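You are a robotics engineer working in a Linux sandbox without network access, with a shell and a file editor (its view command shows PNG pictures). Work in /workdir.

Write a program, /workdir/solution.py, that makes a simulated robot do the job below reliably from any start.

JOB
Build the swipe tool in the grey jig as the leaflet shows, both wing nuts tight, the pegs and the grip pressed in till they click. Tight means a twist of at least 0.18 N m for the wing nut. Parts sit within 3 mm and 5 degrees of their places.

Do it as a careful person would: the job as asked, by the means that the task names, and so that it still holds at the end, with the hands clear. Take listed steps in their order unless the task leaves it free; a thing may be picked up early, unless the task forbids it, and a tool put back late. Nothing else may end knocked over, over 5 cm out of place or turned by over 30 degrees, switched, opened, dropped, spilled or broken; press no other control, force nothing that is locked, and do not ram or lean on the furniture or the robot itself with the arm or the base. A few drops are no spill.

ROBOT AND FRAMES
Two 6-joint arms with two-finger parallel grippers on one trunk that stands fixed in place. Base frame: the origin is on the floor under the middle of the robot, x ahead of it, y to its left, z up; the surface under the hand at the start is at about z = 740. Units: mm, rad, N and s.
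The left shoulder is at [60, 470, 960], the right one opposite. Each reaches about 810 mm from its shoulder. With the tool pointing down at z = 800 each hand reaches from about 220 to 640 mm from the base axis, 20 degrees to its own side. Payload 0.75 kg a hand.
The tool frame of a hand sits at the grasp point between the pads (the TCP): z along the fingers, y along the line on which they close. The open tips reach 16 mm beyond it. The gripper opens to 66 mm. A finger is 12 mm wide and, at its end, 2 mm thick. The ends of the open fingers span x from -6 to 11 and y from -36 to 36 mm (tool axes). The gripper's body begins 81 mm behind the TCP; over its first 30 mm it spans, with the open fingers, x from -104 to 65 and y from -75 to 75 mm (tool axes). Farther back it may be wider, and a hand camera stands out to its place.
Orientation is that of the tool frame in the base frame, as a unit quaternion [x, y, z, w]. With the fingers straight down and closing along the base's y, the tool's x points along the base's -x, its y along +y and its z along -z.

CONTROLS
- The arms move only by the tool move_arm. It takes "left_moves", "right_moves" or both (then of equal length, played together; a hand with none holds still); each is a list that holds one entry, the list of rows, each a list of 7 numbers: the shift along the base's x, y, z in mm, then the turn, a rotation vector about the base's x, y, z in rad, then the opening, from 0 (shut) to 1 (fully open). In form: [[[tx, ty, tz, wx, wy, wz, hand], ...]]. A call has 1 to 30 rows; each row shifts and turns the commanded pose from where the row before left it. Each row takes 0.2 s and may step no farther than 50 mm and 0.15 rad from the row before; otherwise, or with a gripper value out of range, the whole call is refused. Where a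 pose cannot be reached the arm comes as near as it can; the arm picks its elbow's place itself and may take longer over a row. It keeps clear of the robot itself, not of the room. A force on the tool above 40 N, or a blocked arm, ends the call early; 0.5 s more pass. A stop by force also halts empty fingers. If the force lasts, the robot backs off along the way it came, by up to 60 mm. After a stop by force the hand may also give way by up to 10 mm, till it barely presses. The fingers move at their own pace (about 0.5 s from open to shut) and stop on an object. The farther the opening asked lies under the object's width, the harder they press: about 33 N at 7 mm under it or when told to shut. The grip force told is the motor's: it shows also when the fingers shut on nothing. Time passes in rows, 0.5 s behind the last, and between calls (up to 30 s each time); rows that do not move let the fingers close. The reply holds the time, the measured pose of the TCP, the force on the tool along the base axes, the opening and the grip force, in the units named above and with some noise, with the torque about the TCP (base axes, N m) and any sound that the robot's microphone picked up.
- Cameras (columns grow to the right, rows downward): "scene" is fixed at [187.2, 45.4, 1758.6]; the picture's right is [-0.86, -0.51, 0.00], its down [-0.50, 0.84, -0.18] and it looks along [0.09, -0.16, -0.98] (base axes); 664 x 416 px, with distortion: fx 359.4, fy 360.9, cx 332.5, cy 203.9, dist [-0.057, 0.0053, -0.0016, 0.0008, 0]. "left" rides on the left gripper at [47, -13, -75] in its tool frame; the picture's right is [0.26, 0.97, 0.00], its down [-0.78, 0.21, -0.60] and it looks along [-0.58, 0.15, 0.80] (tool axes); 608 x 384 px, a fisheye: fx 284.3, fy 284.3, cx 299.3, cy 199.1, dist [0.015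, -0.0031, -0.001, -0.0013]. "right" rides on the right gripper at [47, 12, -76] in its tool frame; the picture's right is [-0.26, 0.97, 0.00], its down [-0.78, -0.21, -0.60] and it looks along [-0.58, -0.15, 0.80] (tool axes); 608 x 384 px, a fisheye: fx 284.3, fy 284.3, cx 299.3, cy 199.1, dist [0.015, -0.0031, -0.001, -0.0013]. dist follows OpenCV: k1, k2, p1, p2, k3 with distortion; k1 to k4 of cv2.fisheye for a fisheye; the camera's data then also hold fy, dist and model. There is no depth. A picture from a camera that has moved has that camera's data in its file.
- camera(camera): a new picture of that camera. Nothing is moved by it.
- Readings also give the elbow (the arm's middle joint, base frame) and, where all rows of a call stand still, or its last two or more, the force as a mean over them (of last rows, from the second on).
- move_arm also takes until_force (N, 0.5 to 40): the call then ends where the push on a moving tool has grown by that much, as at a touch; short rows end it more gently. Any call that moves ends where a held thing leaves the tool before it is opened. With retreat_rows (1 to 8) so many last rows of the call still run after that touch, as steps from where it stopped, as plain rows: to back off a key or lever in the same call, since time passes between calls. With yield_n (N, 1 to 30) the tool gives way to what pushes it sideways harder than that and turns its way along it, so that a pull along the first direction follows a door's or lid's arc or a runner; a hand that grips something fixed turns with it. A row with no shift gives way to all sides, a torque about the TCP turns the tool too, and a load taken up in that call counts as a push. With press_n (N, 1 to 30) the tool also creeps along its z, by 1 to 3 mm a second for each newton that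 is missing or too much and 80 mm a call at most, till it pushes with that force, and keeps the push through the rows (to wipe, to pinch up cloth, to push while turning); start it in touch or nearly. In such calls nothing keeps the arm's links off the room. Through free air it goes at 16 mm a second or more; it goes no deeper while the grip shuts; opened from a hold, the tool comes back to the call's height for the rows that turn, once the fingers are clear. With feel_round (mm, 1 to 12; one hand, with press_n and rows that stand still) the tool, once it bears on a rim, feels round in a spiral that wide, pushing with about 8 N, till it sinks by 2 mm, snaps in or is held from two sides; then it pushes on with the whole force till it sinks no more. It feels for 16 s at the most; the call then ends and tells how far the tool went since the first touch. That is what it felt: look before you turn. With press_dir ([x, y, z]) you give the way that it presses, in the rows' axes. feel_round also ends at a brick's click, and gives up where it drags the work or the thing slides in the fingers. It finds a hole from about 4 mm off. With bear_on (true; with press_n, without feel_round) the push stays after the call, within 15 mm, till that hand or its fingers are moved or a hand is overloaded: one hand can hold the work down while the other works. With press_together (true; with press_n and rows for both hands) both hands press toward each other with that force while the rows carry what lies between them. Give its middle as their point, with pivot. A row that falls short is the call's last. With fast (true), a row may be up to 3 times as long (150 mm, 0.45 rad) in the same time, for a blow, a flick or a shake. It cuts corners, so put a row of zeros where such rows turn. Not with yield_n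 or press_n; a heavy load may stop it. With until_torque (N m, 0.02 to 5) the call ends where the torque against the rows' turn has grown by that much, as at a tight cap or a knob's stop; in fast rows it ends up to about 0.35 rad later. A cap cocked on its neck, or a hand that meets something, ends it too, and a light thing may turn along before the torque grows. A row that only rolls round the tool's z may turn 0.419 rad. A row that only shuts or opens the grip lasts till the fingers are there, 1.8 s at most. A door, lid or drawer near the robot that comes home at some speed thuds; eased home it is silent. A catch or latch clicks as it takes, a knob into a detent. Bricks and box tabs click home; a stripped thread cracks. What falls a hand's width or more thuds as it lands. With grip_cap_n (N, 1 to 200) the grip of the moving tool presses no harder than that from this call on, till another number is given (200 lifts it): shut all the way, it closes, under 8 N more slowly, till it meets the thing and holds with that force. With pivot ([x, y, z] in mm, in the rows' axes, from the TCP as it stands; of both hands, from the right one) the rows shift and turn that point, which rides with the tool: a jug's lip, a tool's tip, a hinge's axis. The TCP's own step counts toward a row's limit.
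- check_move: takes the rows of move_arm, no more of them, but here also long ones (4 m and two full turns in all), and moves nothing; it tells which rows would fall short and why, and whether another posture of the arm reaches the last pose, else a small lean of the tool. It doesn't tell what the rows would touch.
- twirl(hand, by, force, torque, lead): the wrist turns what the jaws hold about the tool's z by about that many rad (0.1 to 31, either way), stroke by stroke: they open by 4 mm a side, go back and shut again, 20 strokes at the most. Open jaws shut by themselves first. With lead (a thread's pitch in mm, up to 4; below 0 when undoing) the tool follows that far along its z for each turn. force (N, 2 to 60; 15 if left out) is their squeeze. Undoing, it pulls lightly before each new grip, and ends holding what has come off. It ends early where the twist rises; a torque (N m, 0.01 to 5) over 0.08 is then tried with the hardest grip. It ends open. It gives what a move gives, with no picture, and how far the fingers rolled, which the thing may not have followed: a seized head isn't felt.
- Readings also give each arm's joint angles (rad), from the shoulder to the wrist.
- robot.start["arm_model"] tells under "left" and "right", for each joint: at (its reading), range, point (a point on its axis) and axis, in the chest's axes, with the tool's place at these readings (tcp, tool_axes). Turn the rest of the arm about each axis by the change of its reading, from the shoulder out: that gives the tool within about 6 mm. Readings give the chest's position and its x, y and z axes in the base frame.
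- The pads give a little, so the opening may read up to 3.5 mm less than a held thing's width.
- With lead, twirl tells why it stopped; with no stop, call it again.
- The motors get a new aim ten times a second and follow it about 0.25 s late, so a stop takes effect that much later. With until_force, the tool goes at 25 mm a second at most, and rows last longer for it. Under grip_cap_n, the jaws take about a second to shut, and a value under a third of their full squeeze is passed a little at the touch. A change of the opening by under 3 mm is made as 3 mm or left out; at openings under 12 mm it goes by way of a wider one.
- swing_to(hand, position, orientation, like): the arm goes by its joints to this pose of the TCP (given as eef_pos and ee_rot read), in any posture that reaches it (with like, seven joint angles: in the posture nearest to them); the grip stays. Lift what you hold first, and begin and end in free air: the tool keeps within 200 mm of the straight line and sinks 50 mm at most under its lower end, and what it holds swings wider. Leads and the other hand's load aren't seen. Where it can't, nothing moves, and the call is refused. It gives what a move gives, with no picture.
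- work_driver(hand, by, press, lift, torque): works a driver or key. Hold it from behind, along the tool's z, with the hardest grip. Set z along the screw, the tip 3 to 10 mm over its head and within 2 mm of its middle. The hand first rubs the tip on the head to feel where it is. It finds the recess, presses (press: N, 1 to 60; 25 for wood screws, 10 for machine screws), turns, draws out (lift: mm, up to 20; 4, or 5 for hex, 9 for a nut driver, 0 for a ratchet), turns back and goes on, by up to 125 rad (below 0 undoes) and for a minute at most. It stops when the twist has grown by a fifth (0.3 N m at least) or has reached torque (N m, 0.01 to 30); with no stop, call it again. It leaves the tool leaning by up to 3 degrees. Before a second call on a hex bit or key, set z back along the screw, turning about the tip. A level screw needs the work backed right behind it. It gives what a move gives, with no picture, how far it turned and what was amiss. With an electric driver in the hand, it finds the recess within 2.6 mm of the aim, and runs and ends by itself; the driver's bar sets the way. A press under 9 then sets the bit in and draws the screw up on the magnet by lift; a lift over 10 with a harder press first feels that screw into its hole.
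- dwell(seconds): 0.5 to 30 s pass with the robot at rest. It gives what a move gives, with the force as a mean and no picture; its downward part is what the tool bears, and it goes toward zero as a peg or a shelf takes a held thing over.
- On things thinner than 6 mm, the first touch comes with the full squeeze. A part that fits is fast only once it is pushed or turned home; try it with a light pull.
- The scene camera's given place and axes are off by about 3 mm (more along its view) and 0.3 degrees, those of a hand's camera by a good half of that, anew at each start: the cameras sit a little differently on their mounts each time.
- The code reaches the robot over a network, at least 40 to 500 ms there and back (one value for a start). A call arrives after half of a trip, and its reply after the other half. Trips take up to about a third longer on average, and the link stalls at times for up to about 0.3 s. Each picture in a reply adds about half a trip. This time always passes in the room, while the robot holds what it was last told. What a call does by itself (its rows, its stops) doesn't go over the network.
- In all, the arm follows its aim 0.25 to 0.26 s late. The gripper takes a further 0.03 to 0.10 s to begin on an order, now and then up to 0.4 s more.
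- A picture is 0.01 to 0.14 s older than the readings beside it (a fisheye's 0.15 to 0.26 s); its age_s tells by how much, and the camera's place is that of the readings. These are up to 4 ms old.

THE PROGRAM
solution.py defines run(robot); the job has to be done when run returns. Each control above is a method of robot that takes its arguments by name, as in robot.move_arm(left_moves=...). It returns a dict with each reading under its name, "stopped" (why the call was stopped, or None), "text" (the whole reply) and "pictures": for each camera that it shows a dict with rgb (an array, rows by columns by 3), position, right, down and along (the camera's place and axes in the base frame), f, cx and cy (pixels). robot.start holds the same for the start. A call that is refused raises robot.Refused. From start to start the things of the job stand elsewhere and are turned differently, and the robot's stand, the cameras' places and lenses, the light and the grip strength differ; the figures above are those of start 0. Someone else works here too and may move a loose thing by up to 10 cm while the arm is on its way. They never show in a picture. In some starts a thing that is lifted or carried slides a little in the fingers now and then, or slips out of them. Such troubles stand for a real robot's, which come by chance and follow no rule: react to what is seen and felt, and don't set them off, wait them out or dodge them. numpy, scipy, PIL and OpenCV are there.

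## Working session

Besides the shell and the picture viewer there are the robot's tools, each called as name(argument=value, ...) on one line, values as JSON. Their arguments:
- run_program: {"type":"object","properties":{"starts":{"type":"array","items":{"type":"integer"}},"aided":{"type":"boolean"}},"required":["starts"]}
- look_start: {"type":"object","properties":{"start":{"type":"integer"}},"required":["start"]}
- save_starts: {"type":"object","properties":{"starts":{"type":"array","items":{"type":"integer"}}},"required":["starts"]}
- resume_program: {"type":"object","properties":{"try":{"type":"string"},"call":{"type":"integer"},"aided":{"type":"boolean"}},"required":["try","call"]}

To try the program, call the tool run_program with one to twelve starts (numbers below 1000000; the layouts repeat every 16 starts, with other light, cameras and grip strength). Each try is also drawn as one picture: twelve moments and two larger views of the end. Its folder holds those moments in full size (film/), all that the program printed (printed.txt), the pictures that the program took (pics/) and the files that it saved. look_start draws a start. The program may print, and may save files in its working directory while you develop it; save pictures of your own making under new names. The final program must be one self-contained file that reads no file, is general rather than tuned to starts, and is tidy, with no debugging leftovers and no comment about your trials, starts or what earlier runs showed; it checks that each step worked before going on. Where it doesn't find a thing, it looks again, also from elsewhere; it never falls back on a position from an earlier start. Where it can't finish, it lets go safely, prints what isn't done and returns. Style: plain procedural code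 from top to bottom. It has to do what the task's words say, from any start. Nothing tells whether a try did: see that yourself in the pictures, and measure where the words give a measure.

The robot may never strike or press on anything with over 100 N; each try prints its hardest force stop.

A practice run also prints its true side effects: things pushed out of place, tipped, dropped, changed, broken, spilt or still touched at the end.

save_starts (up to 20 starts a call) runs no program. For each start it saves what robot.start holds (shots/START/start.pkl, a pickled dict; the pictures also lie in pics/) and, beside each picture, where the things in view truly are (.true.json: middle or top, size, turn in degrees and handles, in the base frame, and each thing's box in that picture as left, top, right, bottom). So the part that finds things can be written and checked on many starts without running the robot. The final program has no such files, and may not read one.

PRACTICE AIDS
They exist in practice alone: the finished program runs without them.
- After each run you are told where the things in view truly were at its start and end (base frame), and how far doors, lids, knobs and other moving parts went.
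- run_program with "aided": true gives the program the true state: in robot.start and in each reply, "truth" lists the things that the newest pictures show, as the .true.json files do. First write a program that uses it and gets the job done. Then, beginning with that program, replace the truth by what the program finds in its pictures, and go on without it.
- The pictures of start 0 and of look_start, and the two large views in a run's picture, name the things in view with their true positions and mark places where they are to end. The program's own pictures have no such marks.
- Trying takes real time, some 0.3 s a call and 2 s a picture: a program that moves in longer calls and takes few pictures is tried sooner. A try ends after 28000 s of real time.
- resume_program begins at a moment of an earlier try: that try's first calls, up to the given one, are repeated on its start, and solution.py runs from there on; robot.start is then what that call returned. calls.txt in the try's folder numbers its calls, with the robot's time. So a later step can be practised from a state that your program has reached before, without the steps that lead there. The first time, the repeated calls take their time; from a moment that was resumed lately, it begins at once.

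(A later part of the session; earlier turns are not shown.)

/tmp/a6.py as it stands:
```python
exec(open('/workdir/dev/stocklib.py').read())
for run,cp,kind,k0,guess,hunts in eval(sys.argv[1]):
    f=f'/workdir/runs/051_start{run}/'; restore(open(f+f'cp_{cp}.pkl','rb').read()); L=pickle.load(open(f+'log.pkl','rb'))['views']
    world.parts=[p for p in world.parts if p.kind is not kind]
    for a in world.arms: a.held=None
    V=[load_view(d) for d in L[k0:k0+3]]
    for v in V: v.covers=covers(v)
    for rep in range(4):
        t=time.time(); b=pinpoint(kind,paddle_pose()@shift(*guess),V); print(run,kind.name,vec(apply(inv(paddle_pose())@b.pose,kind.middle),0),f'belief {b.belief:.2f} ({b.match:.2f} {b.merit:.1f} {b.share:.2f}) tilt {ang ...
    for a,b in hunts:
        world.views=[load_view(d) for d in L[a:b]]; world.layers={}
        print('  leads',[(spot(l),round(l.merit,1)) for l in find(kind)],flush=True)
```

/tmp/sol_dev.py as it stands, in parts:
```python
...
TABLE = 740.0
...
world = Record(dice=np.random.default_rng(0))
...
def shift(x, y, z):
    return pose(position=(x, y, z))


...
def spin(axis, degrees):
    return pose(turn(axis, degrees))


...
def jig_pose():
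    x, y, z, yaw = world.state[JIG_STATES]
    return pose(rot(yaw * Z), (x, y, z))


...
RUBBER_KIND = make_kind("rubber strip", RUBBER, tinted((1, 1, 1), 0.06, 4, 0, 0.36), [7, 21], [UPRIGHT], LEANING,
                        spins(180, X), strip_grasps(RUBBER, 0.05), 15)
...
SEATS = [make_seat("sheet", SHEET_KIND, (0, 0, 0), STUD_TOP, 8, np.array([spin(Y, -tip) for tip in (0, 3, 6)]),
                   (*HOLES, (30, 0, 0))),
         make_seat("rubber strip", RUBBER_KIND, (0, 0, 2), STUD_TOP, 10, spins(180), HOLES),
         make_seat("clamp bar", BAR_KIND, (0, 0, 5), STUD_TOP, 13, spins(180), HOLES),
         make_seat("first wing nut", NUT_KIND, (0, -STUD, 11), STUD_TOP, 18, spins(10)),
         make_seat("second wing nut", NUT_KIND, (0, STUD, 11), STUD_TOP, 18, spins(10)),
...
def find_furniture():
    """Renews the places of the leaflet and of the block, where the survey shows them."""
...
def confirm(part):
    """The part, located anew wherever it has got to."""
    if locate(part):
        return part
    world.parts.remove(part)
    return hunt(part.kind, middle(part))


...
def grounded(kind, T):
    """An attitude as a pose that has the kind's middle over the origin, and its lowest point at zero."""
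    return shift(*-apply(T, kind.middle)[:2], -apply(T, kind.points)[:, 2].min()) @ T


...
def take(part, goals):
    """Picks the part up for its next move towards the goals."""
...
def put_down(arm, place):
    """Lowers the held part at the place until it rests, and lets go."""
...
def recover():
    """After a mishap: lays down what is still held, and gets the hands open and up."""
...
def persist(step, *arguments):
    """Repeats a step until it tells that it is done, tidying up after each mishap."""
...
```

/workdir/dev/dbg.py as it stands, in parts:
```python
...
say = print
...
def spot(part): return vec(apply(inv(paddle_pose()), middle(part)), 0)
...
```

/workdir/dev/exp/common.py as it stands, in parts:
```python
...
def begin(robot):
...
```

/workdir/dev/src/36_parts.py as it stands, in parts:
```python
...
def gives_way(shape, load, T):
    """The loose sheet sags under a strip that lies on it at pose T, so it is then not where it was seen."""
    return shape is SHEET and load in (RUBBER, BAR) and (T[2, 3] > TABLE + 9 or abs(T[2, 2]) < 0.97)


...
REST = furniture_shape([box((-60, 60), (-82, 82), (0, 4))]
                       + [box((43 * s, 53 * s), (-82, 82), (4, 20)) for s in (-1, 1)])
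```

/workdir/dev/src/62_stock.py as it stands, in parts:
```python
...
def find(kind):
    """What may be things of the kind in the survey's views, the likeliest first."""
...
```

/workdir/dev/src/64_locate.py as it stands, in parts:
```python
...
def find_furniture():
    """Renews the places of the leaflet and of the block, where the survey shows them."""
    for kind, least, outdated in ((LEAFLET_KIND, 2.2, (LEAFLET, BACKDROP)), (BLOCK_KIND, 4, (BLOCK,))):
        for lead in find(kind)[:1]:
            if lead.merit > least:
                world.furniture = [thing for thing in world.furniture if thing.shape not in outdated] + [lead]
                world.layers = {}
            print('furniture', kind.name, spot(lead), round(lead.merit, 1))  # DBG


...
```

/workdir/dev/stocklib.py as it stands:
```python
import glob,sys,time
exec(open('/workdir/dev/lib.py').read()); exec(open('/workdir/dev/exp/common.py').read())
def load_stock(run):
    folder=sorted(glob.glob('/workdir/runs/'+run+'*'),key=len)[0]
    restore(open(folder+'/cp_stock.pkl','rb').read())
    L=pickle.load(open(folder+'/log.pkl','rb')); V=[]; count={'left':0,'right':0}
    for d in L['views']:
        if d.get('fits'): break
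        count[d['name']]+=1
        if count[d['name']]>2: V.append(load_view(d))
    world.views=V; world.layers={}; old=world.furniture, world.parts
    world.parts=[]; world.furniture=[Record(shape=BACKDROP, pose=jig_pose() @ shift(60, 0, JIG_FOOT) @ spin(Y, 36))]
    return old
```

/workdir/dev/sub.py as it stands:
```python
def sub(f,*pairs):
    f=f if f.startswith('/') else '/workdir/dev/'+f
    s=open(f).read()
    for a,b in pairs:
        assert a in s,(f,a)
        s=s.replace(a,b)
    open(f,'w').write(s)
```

```bash
cd /workdir/dev; cat > /tmp/e7.py <<'E'
from sub import sub
sub('src/36_parts.py',("(T[2, 3] > TABLE + 9 or abs(T[2, 2]) < 0.97)","T[2, 3] > TABLE + 13"))
E
PYTHONPATH=. python3 /tmp/e7.py; sed -e "s#f=f'/workdir/runs/051_start{run}/'#f=f'/workdir/runs/{run}/'#" /tmp/a6.py > /tmp/a8.py
(timeout 280 python3 /tmp/a8.py "[('056_start202','c455',RUBBER_KIND,193,(49,27,-14),[(108,117),(184,193)]),('056_start202','c610',RUBBER_KIND,209,(49,-2,-14),[(215,224)]),('056_start202','c296',RUBBER_KIND,105,(10,-2,1),[])]" > /tmp/o1 2>&1 &
timeout 280 python3 /tmp/a8.py "[('051_start186','c1581',RUBBER_KIND,660,(30,2,-2),[]),('051_start177','c734',RUBBER_KIND,324,(22,23,1),[])]" > /tmp/o2 2>&1; timeout 200 python3 /tmp/t9.py b >> /tmp/o2 2>&1;  wait); cat /tmp/o1 /tmp/o2
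```

```text
056_start202 rubber strip [46 29 -14] belief 0.39 (0.17 2.2 0.36) tilt 19 1.6s
056_start202 rubber strip [49 -1 -13] belief 1.20 (0.28 2.7 0.72) tilt 39 1.2s
056_start202 rubber strip [48 1 -13] belief 1.05 (0.24 2.3 0.69) tilt 39 1.2s
056_start202 rubber strip [49 -1 -13] belief 1.21 (0.28 2.7 0.74) tilt 39 1.1s
  leads [('[-17 -11 6]', np.float64(3.2)), ('[-20 2 8]', np.float64(2.5)), ('[-19 38 7]', np.float64(1.9)), ('[-20 -54 -9]', np.float64(1.3))]
  leads [('[-29 103 -5]', np.float64(3.9)), ('[-35 24 -0]', np.float64(1.7)), ('[49 38 -14]', np.float64(0.5)), ('[-129 -140 -2]', np.float64(0.5))]
056_start202 rubber strip [47 -1 -18] belief 0.55 (0.34 1.2 0.92) tilt 6 1.1s
056_start202 rubber strip [45 -0 -16] belief 0.57 (0.35 1.3 0.92) tilt 10 0.9s
056_start202 rubber strip [48 -2 -20] belief 0.55 (0.34 1.2 0.92) tilt 3 0.9s
056_start202 rubber strip [45 -1 -17] belief 0.55 (0.35 1.2 1.00) tilt 3 0.9s
  leads [('[-24 52 -2]', np.float64(2.4)), ('[-62 22 6]', np.float64(2.4)), ('[-25 53 -1]', np.float64(1.9)), ('[-24 81 4]', np.float64(1.2))]
056_start202 rubber strip [-2 0 8] belief 0.26 (0.18 3.2 0.29) tilt 28 1.0s
056_start202 rubber strip [-0 -27 3] belief 0.36 (0.08 1.4 0.35) tilt 10 0.6s
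056_start202 rubber strip [-2 1 7] belief 0.28 (0.14 2.6 0.31) tilt 28 0.6s
056_start202 rubber strip [30 4 -5] belief 0.11 (0.08 1.7 0.19) tilt 25 1.0s
051_start186 rubber strip [31 2 -3] belief 2.39 (0.34 7.1 0.96) tilt 24 1.6s
051_start186 rubber strip [31 2 -3] belief 2.38 (0.34 7.1 0.96) tilt 24 1.2s
051_start186 rubber strip [31 2 -3] belief 2.39 (0.34 7.1 0.97) tilt 24 1.2s
051_start186 rubber strip [31 2 -3] belief 2.39 (0.34 7.1 0.96) tilt 24 1.4s
051_start177 rubber strip [22 5 2] belief 2.45 (0.35 7.2 0.96) tilt 17 1.4s
051_start177 rubber strip [22 5 2] belief 2.45 (0.35 7.2 0.96) tilt 17 0.9s
051_start177 rubber strip [22 5 2] belief 2.46 (0.35 7.2 0.96) tilt 17 0.8s
051_start177 rubber strip [22 5 2] belief 2.45 (0.35 7.2 0.97) tilt 17 0.9s
2009 sheet 497 [50 -6 -12] leaflet [array([79., 50.])] grasp inf left True False [16 1 2] 45 slide 26.6 left [50 73 -19] [1 -52 0] 25 -20 2.7
2009 sheet 497 [54 -66 -12] leaflet [array([79., 50.])] grasp 19.8 right True False [16 -45 7] 50 slide 18.8 right [54 13 -19] [1 -72 0] 30 70 2.9
048_start130 sheet 590 [58 -0 -13] leaflet [array([170., 180.])] grasp inf left True False [16 1 2] 45 slide 59.3 right [58 -36 -9] [-16 -28 0] 40 50 0.6
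048_start130 sheet 590 [48 -0 -11] leaflet [array([170., 180.])] grasp inf left True False [16 1 2] 45 slide 59.5 right [48 -36 -6] [-0 -92 0] 40 50 1.1
051_start180 sheet 546 [58 -0 -13] leaflet [array([125., 123.])] grasp inf left True False [16 1 2] 45 slide 24.3 right [58 -79 -18] [1 132 0] 35 60 1.8
051_start180 sheet 546 [48 -0 -11] leaflet [array([125., 123.])] grasp 38.0 right False True [14 -54 8] 27 slide 26.3 right [48 -79 -18] [1 92 0] 20 30 2.1
```

```bash
cd /workdir/dev; cat src/55_survey.py src/37_hand.py; grep -n "BACKDROP" -r src; cat > /tmp/e7.py <<'E'
from sub import sub
sub('src/62_stock.py',('''        for lead in find(kind)[:1]:
            if lead.merit > least:
                world.furniture = [thing for thing in world.furniture if thing.shape not in outdated] + [lead]
                world.layers = {}
            print('furniture', kind.name, spot(lead), round(lead.merit, 1))  # DBG
''','''        known = world.furniture
        world.furniture, world.layers = [thing for thing in known if thing.shape is not kind.shape], {}
        leads = [lead for lead in find(kind)[:1] if lead.merit > least]
        world.furniture = [thing for thing in known if not (leads and thing.shape in outdated)] + leads
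        print('furniture', kind.name, [(spot(lead), round(lead.merit, 1)) for lead in leads])  # DBG
'''))
E
PYTHONPATH=. python3 /tmp/e7.py; cat > /tmp/a9.py <<'E'
exec(open('/workdir/dev/stocklib.py').read())
for run in sys.argv[1:]:
    furn,parts=load_stock(run); t=time.time(); find_furniture(); world.furniture+= [f for f in furn if f.shape is REST]; find_furniture(); print(len(world.furniture),time.time()-t)
E
(timeout 200 python3 /tmp/a9.py 055_start2006 056_start201 > /tmp/o1 2>&1 & timeout 200 python3 /tmp/a9.py 055_start2009 056_start193 >/tmp/o2 2>&1; wait); cat /tmp/o1 /tmp/o2; python3 build.py behind 056_start201 c167
```

```text
# ---------------------------------------------------------------- looking round

CALIBRATION_VIEWS = ((-40, 25, 0, 200), (-90, 10, 20, 180), (-150, -30, 0, 180), (150, -25, -10, 170),
                     (80, 10, -25, 170), (10, 45, 0, 160), (0, 0, 0, 150), (-20, 25, 25, 150))
BACKDROP = make_shape([box((0, 400), (-700, 700), (0, 330))])


def nearest_arm(point):
    return min(world.arms, key=lambda arm: np.linalg.norm(point[:3] - arm.shoulder))


def look_from(arm, tools):
    """Takes a picture from the first of the tool poses that is comfortable; None if there is none."""
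    set_fingers(arm, FULL_OPEN)
    fine = ease(arm, np.array(tools), arm.width, obstacles() + [(TABLE_TOP, shift(0, 0, 28))]) > 2
    for T in np.array(tools)[fine][:2]:
        if find_way(arm, T) is not None:
            travel(arm, T)
            return look(arm)
    return None


def find_jig(arm):
    """Brings the jig into two pictures, without trusting the arm's readings yet."""
    places = [(430, 0), (430, 150 * arm.side), (560, 0), (430, -150 * arm.side), (330, 0), (560, 200 * arm.side)]
    sightings = 0
    for k, place in enumerate(places):
        point = apply(jig_pose(), (-45, 0, 0)) if world.jig_found else np.r_[place, TABLE]
        view = look_from(arm, [gaze(arm, point, facing(outward(arm, point) + 25 * (k % 2), lean), 290 - 50 * sightings)
                               for lean in (15, 25, 35)])
        if view and spot_jig(view):
            sightings += 1
            world.furniture = [Record(shape=BACKDROP, pose=jig_pose() @ shift(60, 0, JIG_FOOT) @ spin(Y, 36))]
        if sightings == 2:
            arm.oriented = True
            return
    raise Failed(f"the {arm.name} camera does not find the jig with the paddle in it")


def calibrate_arm(arm):
    """Pictures of the jig from all sides show how the arm's readings are off."""
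    find_jig(arm)
    for yaw, lean, roll, away in CALIBRATION_VIEWS:
        point = apply(jig_pose(), (-45, 0, 0))
        T = gaze(arm, point, facing(outward(arm, point) + yaw, lean, roll), away)
        inward = unit((arm.shoulder - point) * (1, 1, 0))
        world.views += filter(None, [look_from(arm, [shift(*inward * back) @ T for back in range(0, 130, 10)])])


def survey(centre, spacing, columns):
    """Pictures from above of a grid of points on the table, three deep and so many to each side."""
    world.layers = {}
    for arm in world.arms[::-1]:
        for column in range(-columns, columns + 1):
            for row in (-1, 0, 1)[::1 if column % 2 else -1]:
                point = np.array([centre[0] + spacing * row, centre[1] + spacing * column * arm.side, TABLE])
                if nearest_arm(point) is arm and abs(point[1]) < 600:
                    tools = [gaze(arm, point, facing(outward(arm, point), lean), 140 + 0.65 * spacing)
                             for lean in range(-15, 40, 10)]
                    world.views += filter(None, [look_from(arm, tools)])


def close_ups(arm, point, away=115, yaws=(0, -65, 65)):
    """Pictures of a point from several sides."""
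    views = [look_from(arm, [gaze(arm, point, facing(outward(arm, point) + yaw * share, lean), away + more)
                             for more in (0, 14, 35, 70) for share in (1, 0.6, 0.3)
                             for lean in (10, 20, 0, 30, 40, -10)])
             for yaw in yaws]
    return [view for view in views if view]
# ---------------------------------------------------------------- the hand's own shape

FINGER_SECTIONS = np.array([(-58, -28, 30, 6, 29), (-43, -28, 30, 5, 29), (-35, -22, 22, 4.5, 26),
                            (-20, -16, 18, 3.3, 20.5), (0, -7, 13, 1.8, 10), (15.7, -2, 9, 0.6, 2)])


def finger_section(z, across=2):
    """Points round one finger at the depth z; y counts outwards from the opening."""
    x0, x1, y0, y1 = [np.interp(z, FINGER_SECTIONS[:, 0], column) for column in FINGER_SECTIONS.T[1:]]
    return box(np.linspace(x0, x1, across), (y0, y1), (z,))


FINGER = make_shape([np.vstack([finger_section(z) for z in depths])
                     for depths in ((15.7, 0, -20, -35), (-35, -43, -58))])
FINGER_POINTS = np.vstack([finger_section(z, 3) for z in (15.7, 11.5, 7, 3, -2, -8, -14, -20, -28, -36, -45, -58)])
BODY_POINTS = np.vstack([box((-22, 22), np.linspace(-75, 75, 7), (-75, -110)), box((40, 63), (-26, 0, 26), (-72, -105)),
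                         box((-104, -80, -55), (-27, 27), (-100, -140)), circle((0, 0, -150), 45, 8),
                         circle((0, 0, -200), 50, 8), circle((0, 0, -245), 40, 8)])


def finger_poses(T, width):
    return [T @ np.diag([1.0, s, 1, 1]) @ shift(0, width / 2, 0) for s in (1, -1)]


def finger_covers(view):
    return [(FINGER, T, 1.2) for T in finger_poses(view.tool, view.width)]


def covers(view):
    """Everything known that can hide something in a view."""
    things = [(thing.shape, where(thing), 1) for thing in world.parts + world.furniture if thing.shape is not BACKDROP]
    return finger_covers(view) + [(PADDLE, paddle_pose(), 1), (JIG, jig_pose(), 0)] + things
src/64_locate.py:52:    for kind, least, outdated in ((LEAFLET_KIND, 2.2, (LEAFLET, BACKDROP)), (BLOCK_KIND, 4, (BLOCK,))):
src/55_survey.py:5:BACKDROP = make_shape([box((0, 400), (-700, 700), (0, 330))])
src/55_survey.py:33:            world.furniture = [Record(shape=BACKDROP, pose=jig_pose() @ shift(60, 0, JIG_FOOT) @ spin(Y, 36))]
src/37_hand.py:31:    things = [(thing.shape, where(thing), 1) for thing in world.parts + world.furniture if thing.shape is not BACKDROP]
furniture leaflet [206 -97 53] 4.8
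furniture parts block [-62 -213 -14] 8.4
furniture leaflet [205 -97 54] 4.7
furniture parts block [-207 419 -13] 2.4
3 45.35483980178833
furniture leaflet [118 118 66] 6.3
furniture parts block [-58 -203 -13] 7.6
furniture leaflet [118 119 66] 6.3
furniture parts block [-141 421 -7] 2.3
3 47.95562982559204
furniture leaflet [123 107 64] 5.7
furniture parts block [-58 -203 -14] 6.4
furniture leaflet [118 120 66] 6.0
furniture parts block [-230 449 -9] 2.5
3 47.75340962409973
furniture leaflet [160 122 65] 6.6
furniture parts block [-127 -208 -13] 5.7
furniture leaflet [159 123 66] 6.6
furniture parts block [222 418 -18] 3.1
3 49.320324659347534
resume 056_start201 call 167
2392 linesTraceback (most recent call last):
  File "/tmp/e7.py", line 2, in <module>
    sub('src/62_stock.py',('''        for lead in find(kind)[:1]:
    ~~~^^^^^^^^^^^^^^^^^^^^^^^^^^^^^^^^^^^^^^^^^^^^^^^^^^^^^^^^^^
                if lead.merit > least:
                ^^^^^^^^^^^^^^^^^^^^^^
    ...<7 lines>...
            print('furniture', kind.name, [(spot(lead), round(lead.merit, 1)) for lead in leads])  # DBG
            ^^^^^^^^^^^^^^^^^^^^^^^^^^^^^^^^^^^^^^^^^^^^^^^^^^^^^^^^^^^^^^^^^^^^^^^^^^^^^^^^^^^^^^^^^^^^
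    '''))
    ^^^^^
  File "/workdir/dev/sub.py", line 5, in sub
    assert a in s,(f,a)
           ^^^^^^
AssertionError: ('/workdir/dev/src/62_stock.py', "        for lead in find(kind)[:1]:\n            if lead.merit > least:\n                world.furniture = [thing for thing in world.furniture if thing.shape not in outdated] + [lead]\n                world.layers = {}\n            print('furniture', kind.name, spot(lead), round(lead.merit, 1))  # DBG\n")
```

```bash
cd /workdir/dev; sed -i 's#src/62_stock.py#src/64_locate.py#' /tmp/e7.py; PYTHONPATH=. python3 /tmp/e7.py; (timeout 200 python3 /tmp/a9.py 055_start2006 > /tmp/o1 2>&1 & timeout 200 python3 /tmp/a9.py 055_start2009 >/tmp/o2 2>&1; wait); cat /tmp/o1 /tmp/o2; sed -n '1,200p' /workdir/runs/056_start201/debug.txt | grep -n "checkpoint\|DROP\|Trying\|==" | cut -c1-120 | head -90
```

```text
furniture leaflet [('[206 -97 53]', np.float64(4.8))]
furniture parts block [('[-62 -213 -14]', np.float64(8.4))]
furniture leaflet [('[199 -89 60]', np.float64(4.7))]
furniture parts block [('[-62 -213 -14]', np.float64(8.4))]
3 45.60810828208923
furniture leaflet [('[123 107 64]', np.float64(5.7))]
furniture parts block [('[-58 -203 -14]', np.float64(6.4))]
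furniture leaflet [('[122 108 64]', np.float64(5.8))]
furniture parts block [('[-58 -203 -14]', np.float64(6.4))]
3 46.521000623703
10:== checkpoint stock call 142 t=403.1 cpu=99
11:== checkpoint c142 call 142 t=403.1 cpu=99
12:== checkpoint c142 call 142 t=403.1 cpu=99
14:#149 v70 == sheet [-107 276 -0] loose  
20:DROP sheet [-0.5 -14.0 0.0]
21:Trying again: test drop.
22:== checkpoint c167 call 167 t=473.1 cpu=101
28:#220 v96 == sheet [50 -6 -12] loose  
33:Trying again: the fingers have not got the sheet properly.
34:== checkpoint c233 call 233 t=618.8 cpu=118
36:#240 v100 == sheet [65 -4 -14] loose  
41:Trying again: the sheet had to be slid clear.
42:== checkpoint c265 call 265 t=681.9 cpu=128
45:#278 v107 == sheet [63 -11 -12] loose  
50:Trying again: the sheet had to be slid clear.
51:== checkpoint c300 call 300 t=756.2 cpu=142
54:#313 v114 == sheet [63 -8 -12] loose  
59:Trying again: the sheet had to be slid clear.
60:== checkpoint c337 call 337 t=836.7 cpu=156
63:#350 v121 == sheet [63 -13 -12] loose  
68:Trying again: the sheet had to be slid clear.
69:== checkpoint c377 call 377 t=920.5 cpu=171
72:#390 v128 == sheet [62 11 -14] loose  
77:Trying again: the sheet had to be slid clear.
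78:== checkpoint c413 call 413 t=991.4 cpu=184
81:#426 v135 == sheet [62 14 -14] loose  
86:Trying again: the sheet had to be slid clear.
87:== checkpoint c452 call 452 t=1073.4 cpu=196
90:#465 v142 == sheet [62 26 -15] loose  
95:Trying again: the sheet had to be slid clear.
96:== checkpoint c492 call 492 t=1164.9 cpu=209
99:#505 v149 == sheet [62 29 -13] loose  
104:Trying again: the sheet had to be slid clear.
105:== checkpoint c535 call 535 t=1238.0 cpu=219
108:#548 v156 == sheet [62 24 -15] loose  
113:Trying again: the sheet had to be slid clear.
114:== checkpoint c574 call 574 t=1321.3 cpu=232
117:#587 v163 == sheet [62 31 -15] loose  
122:Trying again: the sheet had to be slid clear.
123:== checkpoint c611 call 611 t=1399.7 cpu=244
127:#648 v180 == sheet [84 -216 -19] loose  
134:Trying again: the sheet had to be slid clear.
135:== checkpoint c672 call 672 t=1533.0 cpu=262
137:#679 v184 == sheet [82 -200 -20] loose  
150:== checkpoint c709 call 709 t=1600.7 cpu=267
152:#716 v192 == sheet [15 -0 1] engaged h 5.4 
153:== checkpoint s0 call 716 t=1619.6 cpu=270
154:== checkpoint c716 call 716 t=1619.6 cpu=270
156:#723 v195 == rubber strip [-104 216 0] loose  
162:DROP rubber strip [8.2 -0.3 0.0]
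163:Trying again: test drop.
164:== checkpoint c741 call 741 t=1678.1 cpu=272
172:#807 v227 == rubber strip [53 -1 -20] loose  
177:Trying again: the fingers have not got the rubber strip properly.
178:== checkpoint c822 call 822 t=1877.1 cpu=292
181:#835 v234 == rubber strip [54 -0 -20] loose  
186:Trying again: the fingers have not got the rubber strip properly.
187:== checkpoint c847 call 847 t=1931.3 cpu=297
190:#860 v241 == rubber strip [56 1 -20] loose  
197:== checkpoint c881 call 881 t=2005.9 cpu=302
199:#888 v245 == rubber strip [-88 -0 2] loose  
```

```bash
cd /workdir/dev; cat > exp/handle.py <<'E'
real_checkpoint = checkpoint
def checkpoint(name):
    real_checkpoint(name)
    if world.robot.calls > LIMIT: raise RuntimeError('limit')
@guarded
def run(robot):
    global LIMIT
    begin(robot)
    LIMIT = world.robot.calls + 380
    try:
        persist(fill, SEATS[0])
    except (Failed, RuntimeError) as trouble:
        say('GIVEN UP', world.tag, trouble)
    recover()
    LIMIT = world.robot.calls + 200
    part = confirm([p for p in world.parts if p.kind is RUBBER_KIND][0]); world.misses = []
    move = take(part, np.array([jig_pose() @ shift(-90, 0, 0) @ spin(Z, yaw) @ grounded(part.kind, part.kind.rests[0]) for yaw in (90, -90)]))
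    put_down(move.arm, move.place)
    part = confirm(part)
    move = take(part, np.array([jig_pose() @ shift(-90, 0, 0) @ spin(Z, yaw) @ grounded(part.kind, part.kind.rests[0]) for yaw in (75, -105)]))
    put_down(move.arm, move.place)
    persist(fill, SEATS[1])
E
python3 build.py handle 056_start201 c233
```

```text
resume 056_start201 call 233
2377 lines
```

resume_program(try="056_start201", call=233, aided=true)

```text
start 201: the program ran to its end; ended at 1121 s after 252 calls; force stops 0; side effects: none; picture: runs/057_start201/film.png
truly, at the start (base frame, mm): swipe sheet middle [388.0, 251.0, 761.0], turned 3.0 degrees; rubber strip middle [391.0, 191.0, 761.0], turned 3.0 degrees; clamp bar middle [393.0, 138.0, 763.0], turned 3.0 degrees; wing nut middle [475.0, -157.0, 746.0], turned -177.0 degrees; wing nut middle [396.0, -367.0, 747.0], turned 82.0 degrees; guide peg middle [358.0, -301.0, 747.0], turned -68.0 degrees; guide peg middle [302.0, -217.0, 747.0], turned -67.0 degrees; teal grip middle [647.0, -258.0, 751.0], turned 5.0 degrees; strip rest middle [390.0, 201.0, 750.0], turned -87.0 degrees; parts block middle [437.0, -228.0, 750.0], turned -94.0 degrees; swipe paddle middle [428.0, -25.0, 768.0], turned -90.0 degrees; leaflet middle [655.0, 94.0, 873.0], turned -85.0 degrees
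truly, at the end (base frame, mm): swipe sheet middle [510.0, -25.0, 762.0], turned -90.0 degrees; rubber strip middle [494.0, -26.0, 764.0], turned -90.0 degrees; clamp bar middle [393.0, 138.0, 763.0], turned 3.0 degrees; wing nut middle [475.0, -157.0, 746.0], turned -177.0 degrees; wing nut middle [396.0, -367.0, 747.0], turned 82.0 degrees; guide peg middle [358.0, -301.0, 747.0], turned -68.0 degrees; guide peg middle [302.0, -217.0, 747.0], turned -67.0 degrees; teal grip middle [660.0, -314.0, 751.0], turned 6.0 degrees; swipe paddle middle [427.0, -25.0, 768.0], turned -90.0 degrees; parts block middle [437.0, -228.0, 750.0], turned -94.0 degrees; leaflet middle [674.0, 100.0, 873.0], turned -82.0 degrees; strip rest middle [390.0, 201.0, 750.0], turned -87.0 degrees
```

```bash
cd /workdir/runs/057_start201; cat printed.txt; cut -c1-200 debug.txt
```

```text
== checkpoint c233 call 233 t=618.8 cpu=1
#240 v2 locate sheet r [49 -5 -11] n 3 belief 0.83 (0.29 5.1 0.52) moved [16 2 -3] tilt 9 true[-2 -1 1] tilt 10
#246 v5 locate sheet r [49 -5 -11] n 6 belief 1.87 (0.32 8.0 0.79) moved [15 1 -4] tilt 16 true[-1 -0 2] tilt 10
#246 v5 == sheet [64 -4 -15] loose  
#246 v5 thumb r cost 31.1 lean 35 q2 0.83
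     felt [74.5 -39.8 -9.1][74.2 -40.1 -10.2][74.4 -40.0 -10.1][73.9 -39.3 -10.8][73.7 -39.2 -11.3][73.6 -38.8 -11.6][73.7 -38.6 -12.0][73.6 -38.9 -12.4][73.5 -39.1 -12.6][73.5 -39.2 -12.7][73.5 -39.2
   at top [-1.7 -0.6 -4.1]
      leg [-1 5 -3] [13 14 -4]
      leg [-1 1 -3] [12 12 -6]
      leg [1 0 -2] [11 12 -5]
      leg [0 2 -3] [11 11 -4]
      leg [1 -1 -3] [10 9 -5]
      leg [-0 -0 -3] [11 10 -4]
      leg [-0 -0 -3] [11 10 -6]
      leg [0 -1 -3] [-9 -6 8]
   drawn [71 -39 -12] [1 -112 0] [1 -113 -3] [-9 -6 8]
Trying again: the sheet had to be slid clear.
== checkpoint c280 call 280 t=702.1 cpu=14
#287 v9 locate sheet r [64 -4 -15] n 3 belief 0.16 (0.02 0.4 0.39) moved [8 8 -3] tilt 2 true[-3 -99 -2] tilt 0
#311 v20 locate sheet r [69 -95 -19] n 3 belief 1.83 (0.32 6.3 0.78) moved [0 -0 -1] tilt 0 true[-1 -0 -0] tilt 0
#311 v20 == sheet [69 -95 -20] loose  
#311 v20 plan r cost 13.1  lean 15>15 at [16 -27 6] final
#315 v21   hover share 0.93 match 0.34  [-0.0 0.4 0.5 -0.6 -0.1 -0.0] true[-1 -0 -1] tilt 0
   at grasp [-2.61 -0.61 -0.92 -0.18  0.52  0.18]
   width 55.7 of 56.0
#322 v22   hand 0.89 0.33 3.4  [0.5 0.3 1.4 -0.4 -0.4 0.2] cal true[-0 0 1] tilt 1
#324 v23   hand 0.92 0.32 3.2  [1.2 0.5 0.6 -0.3 -0.1 0.5] cal true[-0 0 -1] tilt 1
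#326 v24   hand 0.89 0.35 3.5  [0.9 0.5 0.8 -0.4 0.1 0.4] cal true[-1 0 -0] tilt 1
#338 v24   over (0, 0) err 0.4 [0.6 0.5 28.7] tilt 0.1 yaw 0.3 F [-19 -15 2] true[-1 0 -1] tilt 1
     felt [1.1 0.9 28.7][1.0 0.7 27.8][1.1 0.6 26.2][-0.8 -0.6 23.5][-0.9 -0.7 22.7][-0.3 -0.5 22.2][-0.3 -0.5 21.9][0.2 -0.0 20.9]
#348 v25   hand 0.99 0.36 3.3  [1.1 0.5 0.5 -0.1 0.9 0.4] cal true[-0 0 -0] tilt 1
#348 v25   over down err 0.0 [-0.1 -0.2 19.5] tilt 0.7 yaw 0.1 F [4 4 2] true[-0 0 -0] tilt 1
#349 v25   over release err 0.0 [-0.8 -1.1 7.4] tilt 0.8 yaw 0.0 F [-7 -6 4] true[-1 0 -0] tilt 2
== checkpoint c351 call 351 t=841.8 cpu=26
#358 v28 locate sheet r [15 -1 8] n 3 belief 2.08 (0.29 5.9 0.84) moved [0 0 -7] tilt 19 true[-1 -0 -0] tilt 19
#358 v28 == sheet [15 -1 1] engaged h 5.4 
#368 v31 locate rubber strip l [-104 216 0] n 3 belief 2.33 (0.36 7.5 0.88) moved [0 -0 -0] tilt 1 true[-0 0 -0] tilt 0
#368 v31 plan l cost 6.5  lean 10>10 at [0 -1 5] final
#372 v32   hover share 0.94 match 0.41  [-0.2 -0.0 0.7 -0.3 0.0 0.1] true[-0 0 -1] tilt 0
   at grasp [ 0.07  0.03 -0.54  0.04 -0.05  0.11]
   width 19.2 of 20.0
#377 v33   hand 0.90 0.38 4.2  [-0.0 0.1 0.1 0.2 0.2 -0.0]  true[-0 -0 -1] tilt 0
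     felt [-89.8 1.2 1.5][-89.5 0.9 1.4][-89.6 0.8 1.4][-89.5 0.8 1.3][-89.5 0.8 1.3]
   put [ 0.22  0.67  1.31  0.   -0.19 -0.01]
#395 v36 locate rubber strip r [-89 1 3] n 3 belief 2.60 (0.37 7.7 0.97) moved [-0 0 -1] tilt 1 true[-0 0 -1] tilt 0
#395 v36 plan r cost 6.9  lean 1>0 at [0 0 5] final
#399 v37   hover share 0.92 match 0.36  [-0.2 -0.1 0.4 -0.0 0.0 -0.1] true[-0 0 -1] tilt 0
     felt [-91.3 0.1 1.3]
   at grasp [-1.39 -0.98  0.35 -0.27  0.3  -0.02]
   width 19.2 of 20.0
#405 v38   hand 0.94 0.35 3.7  [0.0 0.1 0.0 0.1 0.6 -0.1] cal true[-1 1 -1] tilt 0
     felt [-88.4 0.1 0.7][-88.4 -0.1 0.2][-88.3 -0.1 0.2][-88.3 -0.1 0.3][-88.3 -0.1 0.2]
   put [ 1.29 -0.4   0.19  0.1   0.   -0.03]
== checkpoint c416 call 416 t=984.5 cpu=41
#423 v41 locate rubber strip r [-88 -0 2] n 3 belief 2.48 (0.35 7.3 0.93) moved [0 0 -0] tilt 1 true[-1 0 -1] tilt 0
#423 v41 == rubber strip [-88 0 2] loose  
#423 v41 plan r cost 7.0  lean 20>20 at [0 -2 6] final
#427 v42   hover share 0.82 match 0.33  [-0.0 -0.1 0.3 -0.0 -0.1 0.0] true[-1 0 -1] tilt 0
     felt [-89.2 -0.3 5.3][-89.2 -0.7 4.5][-92.9 -0.8 0.1]
   at grasp [-4.47 -0.72 -2.47 -0.61  0.    0.23]
Trying again: stopped in row 3 (right hand): the held thing left the tool.
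== checkpoint c437 call 437 t=1027.8 cpu=47
#444 v45 locate rubber strip r [-88 0 2] n 3 belief 2.39 (0.34 7.1 0.91) moved [0 1 -0] tilt 1 true[-0 -0 -1] tilt 0
#444 v45 == rubber strip [-88 1 2] loose  
#444 v45 plan r cost 7.1  lean 25>25 at [-0 -2 6] final
#448 v46   hover share 0.79 match 0.28  [-0.1 -0.0 -0.0 0.1 -0.1 0.0] true[-0 -0 -0] tilt 0
   at grasp [-0.12  0.48 -0.21 -0.17 -0.04  0.2 ]
   width 19.2 of 20.0
#453 v47   hand 0.88 0.31 3.1  [0.3 -0.0 -0.1 0.2 0.2 0.3] cal true[0 0 -0] tilt 0
#455 v48   hand 0.89 0.33 3.4  [0.3 0.0 -0.2 0.1 0.1 0.3] cal true[0 0 0] tilt 0
#458 v49   hand 0.91 0.34 3.4  [0.3 0.0 -0.2 0.1 0.1 0.3] cal true[0 1 -1] tilt 0
#466 v49   over (0, 0) err 0.3 [0.4 0.7 27.7] tilt 0.1 yaw -0.1 F [-12 -10 2] true[-0 1 -0] tilt 1
     felt [0.0 0.6 26.0][0.1 0.7 25.9][-0.6 0.6 23.7][-0.5 0.8 23.6][-0.4 0.8 23.5][-0.9 -0.1 20.5]
#474 v50   hand 0.90 0.35 3.0  [-0.2 0.1 -0.3 0.1 0.2 0.4] cal true[-0 -1 -0] tilt 1
#474 v50   over down err 0.0 [-0.9 -0.0 20.0] tilt 0.9 yaw -0.2 F [-10 -8 4] true[-0 -1 -0] tilt 1
#475 v50   over release err 0.0 [-0.4 -0.4 10.1] tilt 0.8 yaw -0.2 F [-0 -1 3] true[0 -0 -1] tilt 1
== checkpoint c477 call 477 t=1104.6 cpu=53
#485 v53 locate rubber strip r [-0 -0 12] n 3 belief 2.52 (0.36 6.5 0.98) moved [-0 -0 -8] tilt 1 true[-0 -0 -1] tilt 0
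#485 v53 == rubber strip [-1 -0 4] engaged h 2.1 
```

```bash
cd /workdir/dev; python3 build.py final; cp -r src src_058; cd ..; awk 'length>120' solution.py | wc -l; grep -n "DBG\|report_\|checkpoint\|stamp()\|vec(" solution.py; python3 -m pyflakes solution.py 2>&1 | head; python3 - <<'E'
import ast,builtins,sys,time
src=open('/workdir/solution.py').read()
t=time.time(); g={}; exec(src,g); print('import',time.time()-t)
import symtable
def walk(tab):
    for s in tab.get_symbols():
        if s.is_global() and s.is_referenced() and s.get_name() not in g and not hasattr(builtins,s.get_name()): print('undefined',s.get_name(),tab.get_name())
    for c in tab.get_children(): walk(c)
walk(symtable.symtable(src,'s','exec'))
import re
for n in g:
    if not n.startswith('__') and len(re.findall(r'\b'+n+r'\b',src))<2: print('unused',n)
E
```

```text
2150 lines
0
74:    return np.r_[A[:3, 3] - B[:3, 3], Rotation.from_matrix(A[:3, :3] @ B[:3, :3].T).as_rotvec()]
80:    T[..., :3, :3] = Rotation.from_rotvec(twist[..., 3:].reshape(-1, 3)).as_matrix().reshape(T[..., :3, :3].shape)
python3.13: No module named pyflakes
import 0.6565046310424805
undefined p top
undefined s top
undefined depths top
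undefined z top
undefined tip top
undefined axis top
undefined way top
unused run
```

run_program(starts=[3001,3010,3012,3013,3014])

```text
start 3001: the program ran to its end; ended at 2812 s after 1454 calls; force stops 0; side effects: none; picture: runs/058_start3001/film.png
truly, at the start (base frame, mm): swipe sheet middle [388.0, 251.0, 761.0], turned 3.0 degrees; rubber strip middle [391.0, 191.0, 761.0], turned 3.0 degrees; clamp bar middle [393.0, 138.0, 763.0], turned 3.0 degrees; wing nut middle [475.0, -157.0, 746.0], turned -177.0 degrees; wing nut middle [396.0, -367.0, 747.0], turned 82.0 degrees; guide peg middle [358.0, -301.0, 747.0], turned -68.0 degrees; guide peg middle [302.0, -217.0, 747.0], turned -67.0 degrees; teal grip middle [647.0, -258.0, 751.0], turned 5.0 degrees; strip rest middle [390.0, 201.0, 750.0], turned -87.0 degrees; parts block middle [437.0, -228.0, 750.0], turned -94.0 degrees; swipe paddle middle [428.0, -25.0, 768.0], turned -90.0 degrees; leaflet middle [655.0, 94.0, 873.0], turned -85.0 degrees
truly, at the end (base frame, mm): swipe sheet middle [510.0, -25.0, 762.0], turned -90.0 degrees; rubber strip middle [494.0, -25.0, 764.0], turned 90.0 degrees; clamp bar middle [495.0, -25.0, 769.0], turned -90.0 degrees; wing nut middle [495.0, -61.0, 781.0], turned 83.0 degrees; wing nut middle [495.0, 11.0, 781.0], turned -171.0 degrees; guide peg middle [495.0, 57.0, 769.0], turned -173.0 degrees; guide peg middle [495.0, -107.0, 769.0], turned -101.0 degrees; teal grip middle [405.0, -25.0, 764.0], turned -90.0 degrees; teal t-shirt middle [454.0, -670.0, 770.0], its own corners (two of the hem, then the upper outer ends) [[376.0, -649.0, 742.0], [442.0, -699.0, 745.0], [441.0, -756.0, 741.0], [399.0, -581.0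, 741.0]], the middle of its top edge [552.0, -695.0, 749.0], 17% lying open; parts block middle [437.0, -228.0, 750.0], turned -94.0 degrees; strip rest middle [390.0, 201.0, 750.0], turned -87.0 degrees
The swipe tool is built.

start 3010: the program ran to its end; ended at 3740 s after 1686 calls; force stops 0; side effects: none; picture: runs/058_start3010/film.png
truly, at the start (base frame, mm): swipe sheet middle [478.0, 206.0, 761.0], turned -4.0 degrees; rubber strip middle [474.0, 146.0, 761.0], turned -4.0 degrees; clamp bar middle [471.0, 93.0, 763.0], turned -4.0 degrees; wing nut middle [397.0, -281.0, 747.0], turned 126.0 degrees; wing nut middle [427.0, -366.0, 747.0], turned -127.0 degrees; guide peg middle [468.0, -418.0, 747.0], turned 151.0 degrees; guide peg middle [688.0, -291.0, 747.0], turned 89.0 degrees; teal grip middle [618.0, -224.0, 750.0], turned -87.0 degrees; strip rest middle [475.0, 156.0, 750.0], turned -94.0 degrees; swipe paddle middle [528.0, -75.0, 768.0], turned -90.0 degrees; parts block middle [588.0, -302.0, 750.0], turned -87.0 degrees
truly, at the end (base frame, mm): swipe sheet middle [610.0, -76.0, 762.0], turned -90.0 degrees; rubber strip middle [594.0, -76.0, 764.0], turned -90.0 degrees; clamp bar middle [594.0, -76.0, 769.0], turned -90.0 degrees; wing nut middle [595.0, -111.0, 781.0], turned 79.0 degrees; wing nut middle [595.0, -39.0, 781.0], turned 75.0 degrees; guide peg middle [595.0, 7.0, 769.0], turned -168.0 degrees; guide peg middle [595.0, -157.0, 769.0], turned -91.0 degrees; teal grip middle [505.0, -75.0, 764.0], turned -90.0 degrees; parts block middle [588.0, -302.0, 750.0], turned -87.0 degrees; strip rest middle [475.0, 156.0, 750.0], turned -94.0 degrees; teal t-shirt middle [554.0, -720.0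, 770.0], its own corners (two of the hem, then the upper outer ends) [[476.0, -699.0, 742.0], [543.0, -749.0, 745.0], [541.0, -806.0, 741.0], [499.0, -631.0, 741.0]], the middle of its top edge [652.0, -745.0, 749.0], 17% lying open
Trying again: stopped in row 20 (right hand): the held thing left the tool.
The swipe tool is built.

start 3012: the program ran to its end; ended at 3272 s after 1477 calls; force stops 0; side effects: none; picture: runs/058_start3012/film.png
truly, at the start (base frame, mm): swipe sheet middle [473.0, 213.0, 761.0], turned -11.0 degrees; rubber strip middle [461.0, 154.0, 761.0], turned -11.0 degrees; clamp bar middle [451.0, 102.0, 763.0], turned -11.0 degrees; wing nut middle [597.0, -378.0, 747.0], turned 159.0 degrees; wing nut middle [349.0, -184.0, 747.0], turned 88.0 degrees; guide peg middle [618.0, -266.0, 747.0], turned -73.0 degrees; guide peg middle [627.0, -308.0, 747.0], turned -156.0 degrees; teal grip middle [339.0, -362.0, 751.0], turned 162.0 degrees; parts block middle [490.0, -290.0, 750.0], turned -90.0 degrees; strip rest middle [463.0, 164.0, 750.0], turned -101.0 degrees; swipe paddle middle [478.0, -75.0, 768.0], turned -90.0 degrees; leaflet middle [757.0, -165.0, 873.0], turned -90.0 degrees
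truly, at the end (base frame, mm): swipe sheet middle [560.0, -75.0, 762.0], turned -90.0 degrees; clamp bar middle [544.0, -75.0, 769.0], turned 90.0 degrees; wing nut middle [545.0, -39.0, 781.0], turned 139.0 degrees; wing nut middle [545.0, -111.0, 781.0], turned 114.0 degrees; guide peg middle [545.0, -157.0, 769.0], turned -147.0 degrees; guide peg middle [544.0, 7.0, 769.0], turned -177.0 degrees; teal grip middle [455.0, -75.0, 764.0], turned -90.0 degrees; parts block middle [490.0, -290.0, 750.0], turned -90.0 degrees; teal t-shirt middle [504.0, -720.0, 770.0], its own corners (two of the hem, then the upper outer ends) [[426.0, -699.0, 742.0], [493.0, -749.0, 745.0], [491.0, -806.0, 741.0], [449.0, -631.0, 741.0]], the middle of its top edge [602.0, -745.0, 749.0], 17% lying open; strip rest middle [463.0, 164.0, 750.0], turned -101.0 degrees
The swipe tool is built.

start 3013: the program ran to its end; ended at 2849 s after 1516 calls; force stops 0; side effects: none; picture: runs/058_start3013/film.png
truly, at the start (base frame, mm): swipe sheet middle [473.0, 172.0, 761.0], turned 2.0 degrees; rubber strip middle [476.0, 112.0, 761.0], turned 2.0 degrees; clamp bar middle [478.0, 59.0, 763.0], turned 2.0 degrees; wing nut middle [554.0, -380.0, 747.0], turned -149.0 degrees; wing nut middle [452.0, -255.0, 747.0], turned -117.0 degrees; guide peg middle [567.0, -54.0, 747.0], turned 54.0 degrees; guide peg middle [572.0, -416.0, 747.0], turned 33.0 degrees; teal grip middle [587.0, -228.0, 751.0], turned 93.0 degrees; parts block middle [440.0, -340.0, 750.0], turned -90.0 degrees; strip rest middle [475.0, 122.0, 750.0], turned -88.0 degrees; swipe paddle middle [428.0, -125.0, 768.0], turned -90.0 degrees; leaflet middle [752.0, -113.0, 873.0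], turned -90.0 degrees
truly, at the end (base frame, mm): swipe sheet middle [510.0, -126.0, 762.0], turned -90.0 degrees; rubber strip middle [494.0, -125.0, 764.0], turned -90.0 degrees; clamp bar middle [494.0, -126.0, 769.0], turned 90.0 degrees; wing nut middle [495.0, -89.0, 781.0], turned -91.0 degrees; wing nut middle [495.0, -161.0, 781.0], turned -70.0 degrees; guide peg middle [495.0, -44.0, 770.0], turned 74.0 degrees; guide peg middle [495.0, -207.0, 769.0], turned -71.0 degrees; teal grip middle [405.0, -125.0, 764.0], turned 90.0 degrees; parts block middle [440.0, -340.0, 750.0], turned -90.0 degrees; teal t-shirt middle [453.0, -770.0, 770.0], its own corners (two of the hem, then the upper outer ends) [[376.0, -749.0, 742.0], [442.0, -799.0, 745.0], [441.0, -856.0, 741.0], [398.0, -681.0, 741.0]], the middle of its top edge [552.0, -795.0, 749.0], 17% lying open; swipe paddle middle [427.0, -125.0, 768.0], turned -90.0 degrees; strip rest middle [475.0, 122.0, 750.0], turned -88.0 degrees
Trying again: stopped in row 5 (right hand): the held thing left the tool.
Trying again: stopped in row 1 (right hand): the held thing left the tool.
Trying again: stopped in row 1 (right hand): the held thing left the tool.
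Trying again: the peg has slid in the fingers.
The swipe tool is built.

start 3014: the program ran to its end; ended at 3283 s after 1450 calls; force stops 0; side effects: none; picture: runs/058_start3014/film.png
truly, at the start (base frame, mm): swipe sheet middle [484.0, 358.0, 761.0], turned 7.0 degrees; rubber strip middle [491.0, 298.0, 761.0], turned 7.0 degrees; clamp bar middle [497.0, 246.0, 763.0], turned 7.0 degrees; wing nut middle [321.0, 210.0, 747.0], turned -87.0 degrees; wing nut middle [535.0, -83.0, 747.0], turned 131.0 degrees; guide peg middle [293.0, -92.0, 747.0], turned 81.0 degrees; guide peg middle [564.0, -151.0, 747.0], turned 79.0 degrees; teal grip middle [271.0, 2.0, 751.0], turned -176.0 degrees; parts block middle [433.0, -138.0, 750.0], turned -88.0 degrees; swipe paddle middle [427.0, 75.0, 768.0], turned -90.0 degrees; strip rest middle [490.0, 308.0, 750.0], turned -83.0 degrees; leaflet middle [729.0, -6.0, 873.0], turned -85.0 degrees
truly, at the end (base frame, mm): swipe sheet middle [510.0, 75.0, 762.0], turned -89.0 degrees; rubber strip middle [494.0, 76.0, 764.0], turned 90.0 degrees; clamp bar middle [494.0, 76.0, 769.0], turned -89.0 degrees; wing nut middle [494.0, 112.0, 781.0], turned 27.0 degrees; wing nut middle [494.0, 40.0, 781.0], turned 24.0 degrees; guide peg middle [495.0, 158.0, 769.0], turned 101.0 degrees; guide peg middle [495.0, -6.0, 770.0], turned -174.0 degrees; teal grip middle [404.0, 76.0, 764.0], turned -90.0 degrees; teal t-shirt middle [454.0, -570.0, 770.0], its own corners (two of the hem, then the upper outer ends) [[376.0, -549.0, 742.0], [442.0, -599.0, 745.0], [441.0, -656.0, 741.0], [398.0, -481.0, 741.0]], the middle of its top edge [552.0, -595.0, 749.0], 17% lying open; strip rest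 middle [490.0, 308.0, 750.0], turned -83.0 degrees; parts block middle [433.0, -138.0, 750.0], turned -88.0 degrees
Trying again: stopped in row 8 (left hand): the held thing left the tool.
Trying again: the wing nut has slid in the fingers.
The swipe tool is built.
```

```bash
cd /workdir/runs; ls 058_start3001 058_start3001/film; python3 - <<'E'
import cv2,glob,numpy as np
ims=[]
for r in sorted(glob.glob('058_*')):
    p=sorted(glob.glob(r+'/pics/*.png'),key=lambda s:int(s.split('/')[-1].split('_')[0]))
    print(r,len(p),p[-1])
    ims+= [cv2.imread(p[-6]),cv2.imread(p[-3])]
ims=[cv2.resize(i,(608,384)) for i in ims]+[np.zeros((384,608,3),np.uint8)]*2
cv2.imwrite('/tmp/m.png',np.vstack([np.hstack(ims[k:k+3]) for k in range(0,12,3)]))
E
for r in 058_*; do echo $r; grep -i -c "snap" $r/calls.txt; grep -i "snap\|pop\|crack\|thud" $r/calls.txt | cut -c1-200 | head; done; head -5 058_start3001/calls.txt | cut -c1-300
```

```text
058_start3001:
calls.txt
film
film.png
pics
printed.txt
solution.py

058_start3001/film:
00_0s.png
01_55s.png
02_119s.png
03_237s.png
04_426s.png
05_655s.png
06_1006s.png
07_1240s.png
08_1527s.png
09_1881s.png
10_2312s.png
11_2812s.png
058_start3001 224 058_start3001/pics/1516_left.png
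058_start3010 265 058_start3010/pics/1753_left.png
058_start3012 278 058_start3012/pics/1540_right.png
058_start3013 270 058_start3013/pics/1579_right.png
058_start3014 243 058_start3014/pics/1514_left.png
058_start3001
0
058_start3010
0
058_start3012
0
058_start3013
0
058_start3014
0
1 3.6 s move_arm
2 6.0 s move_arm
3 6.1 s camera
4 8.9 s move_arm
5 8.9 s camera
```

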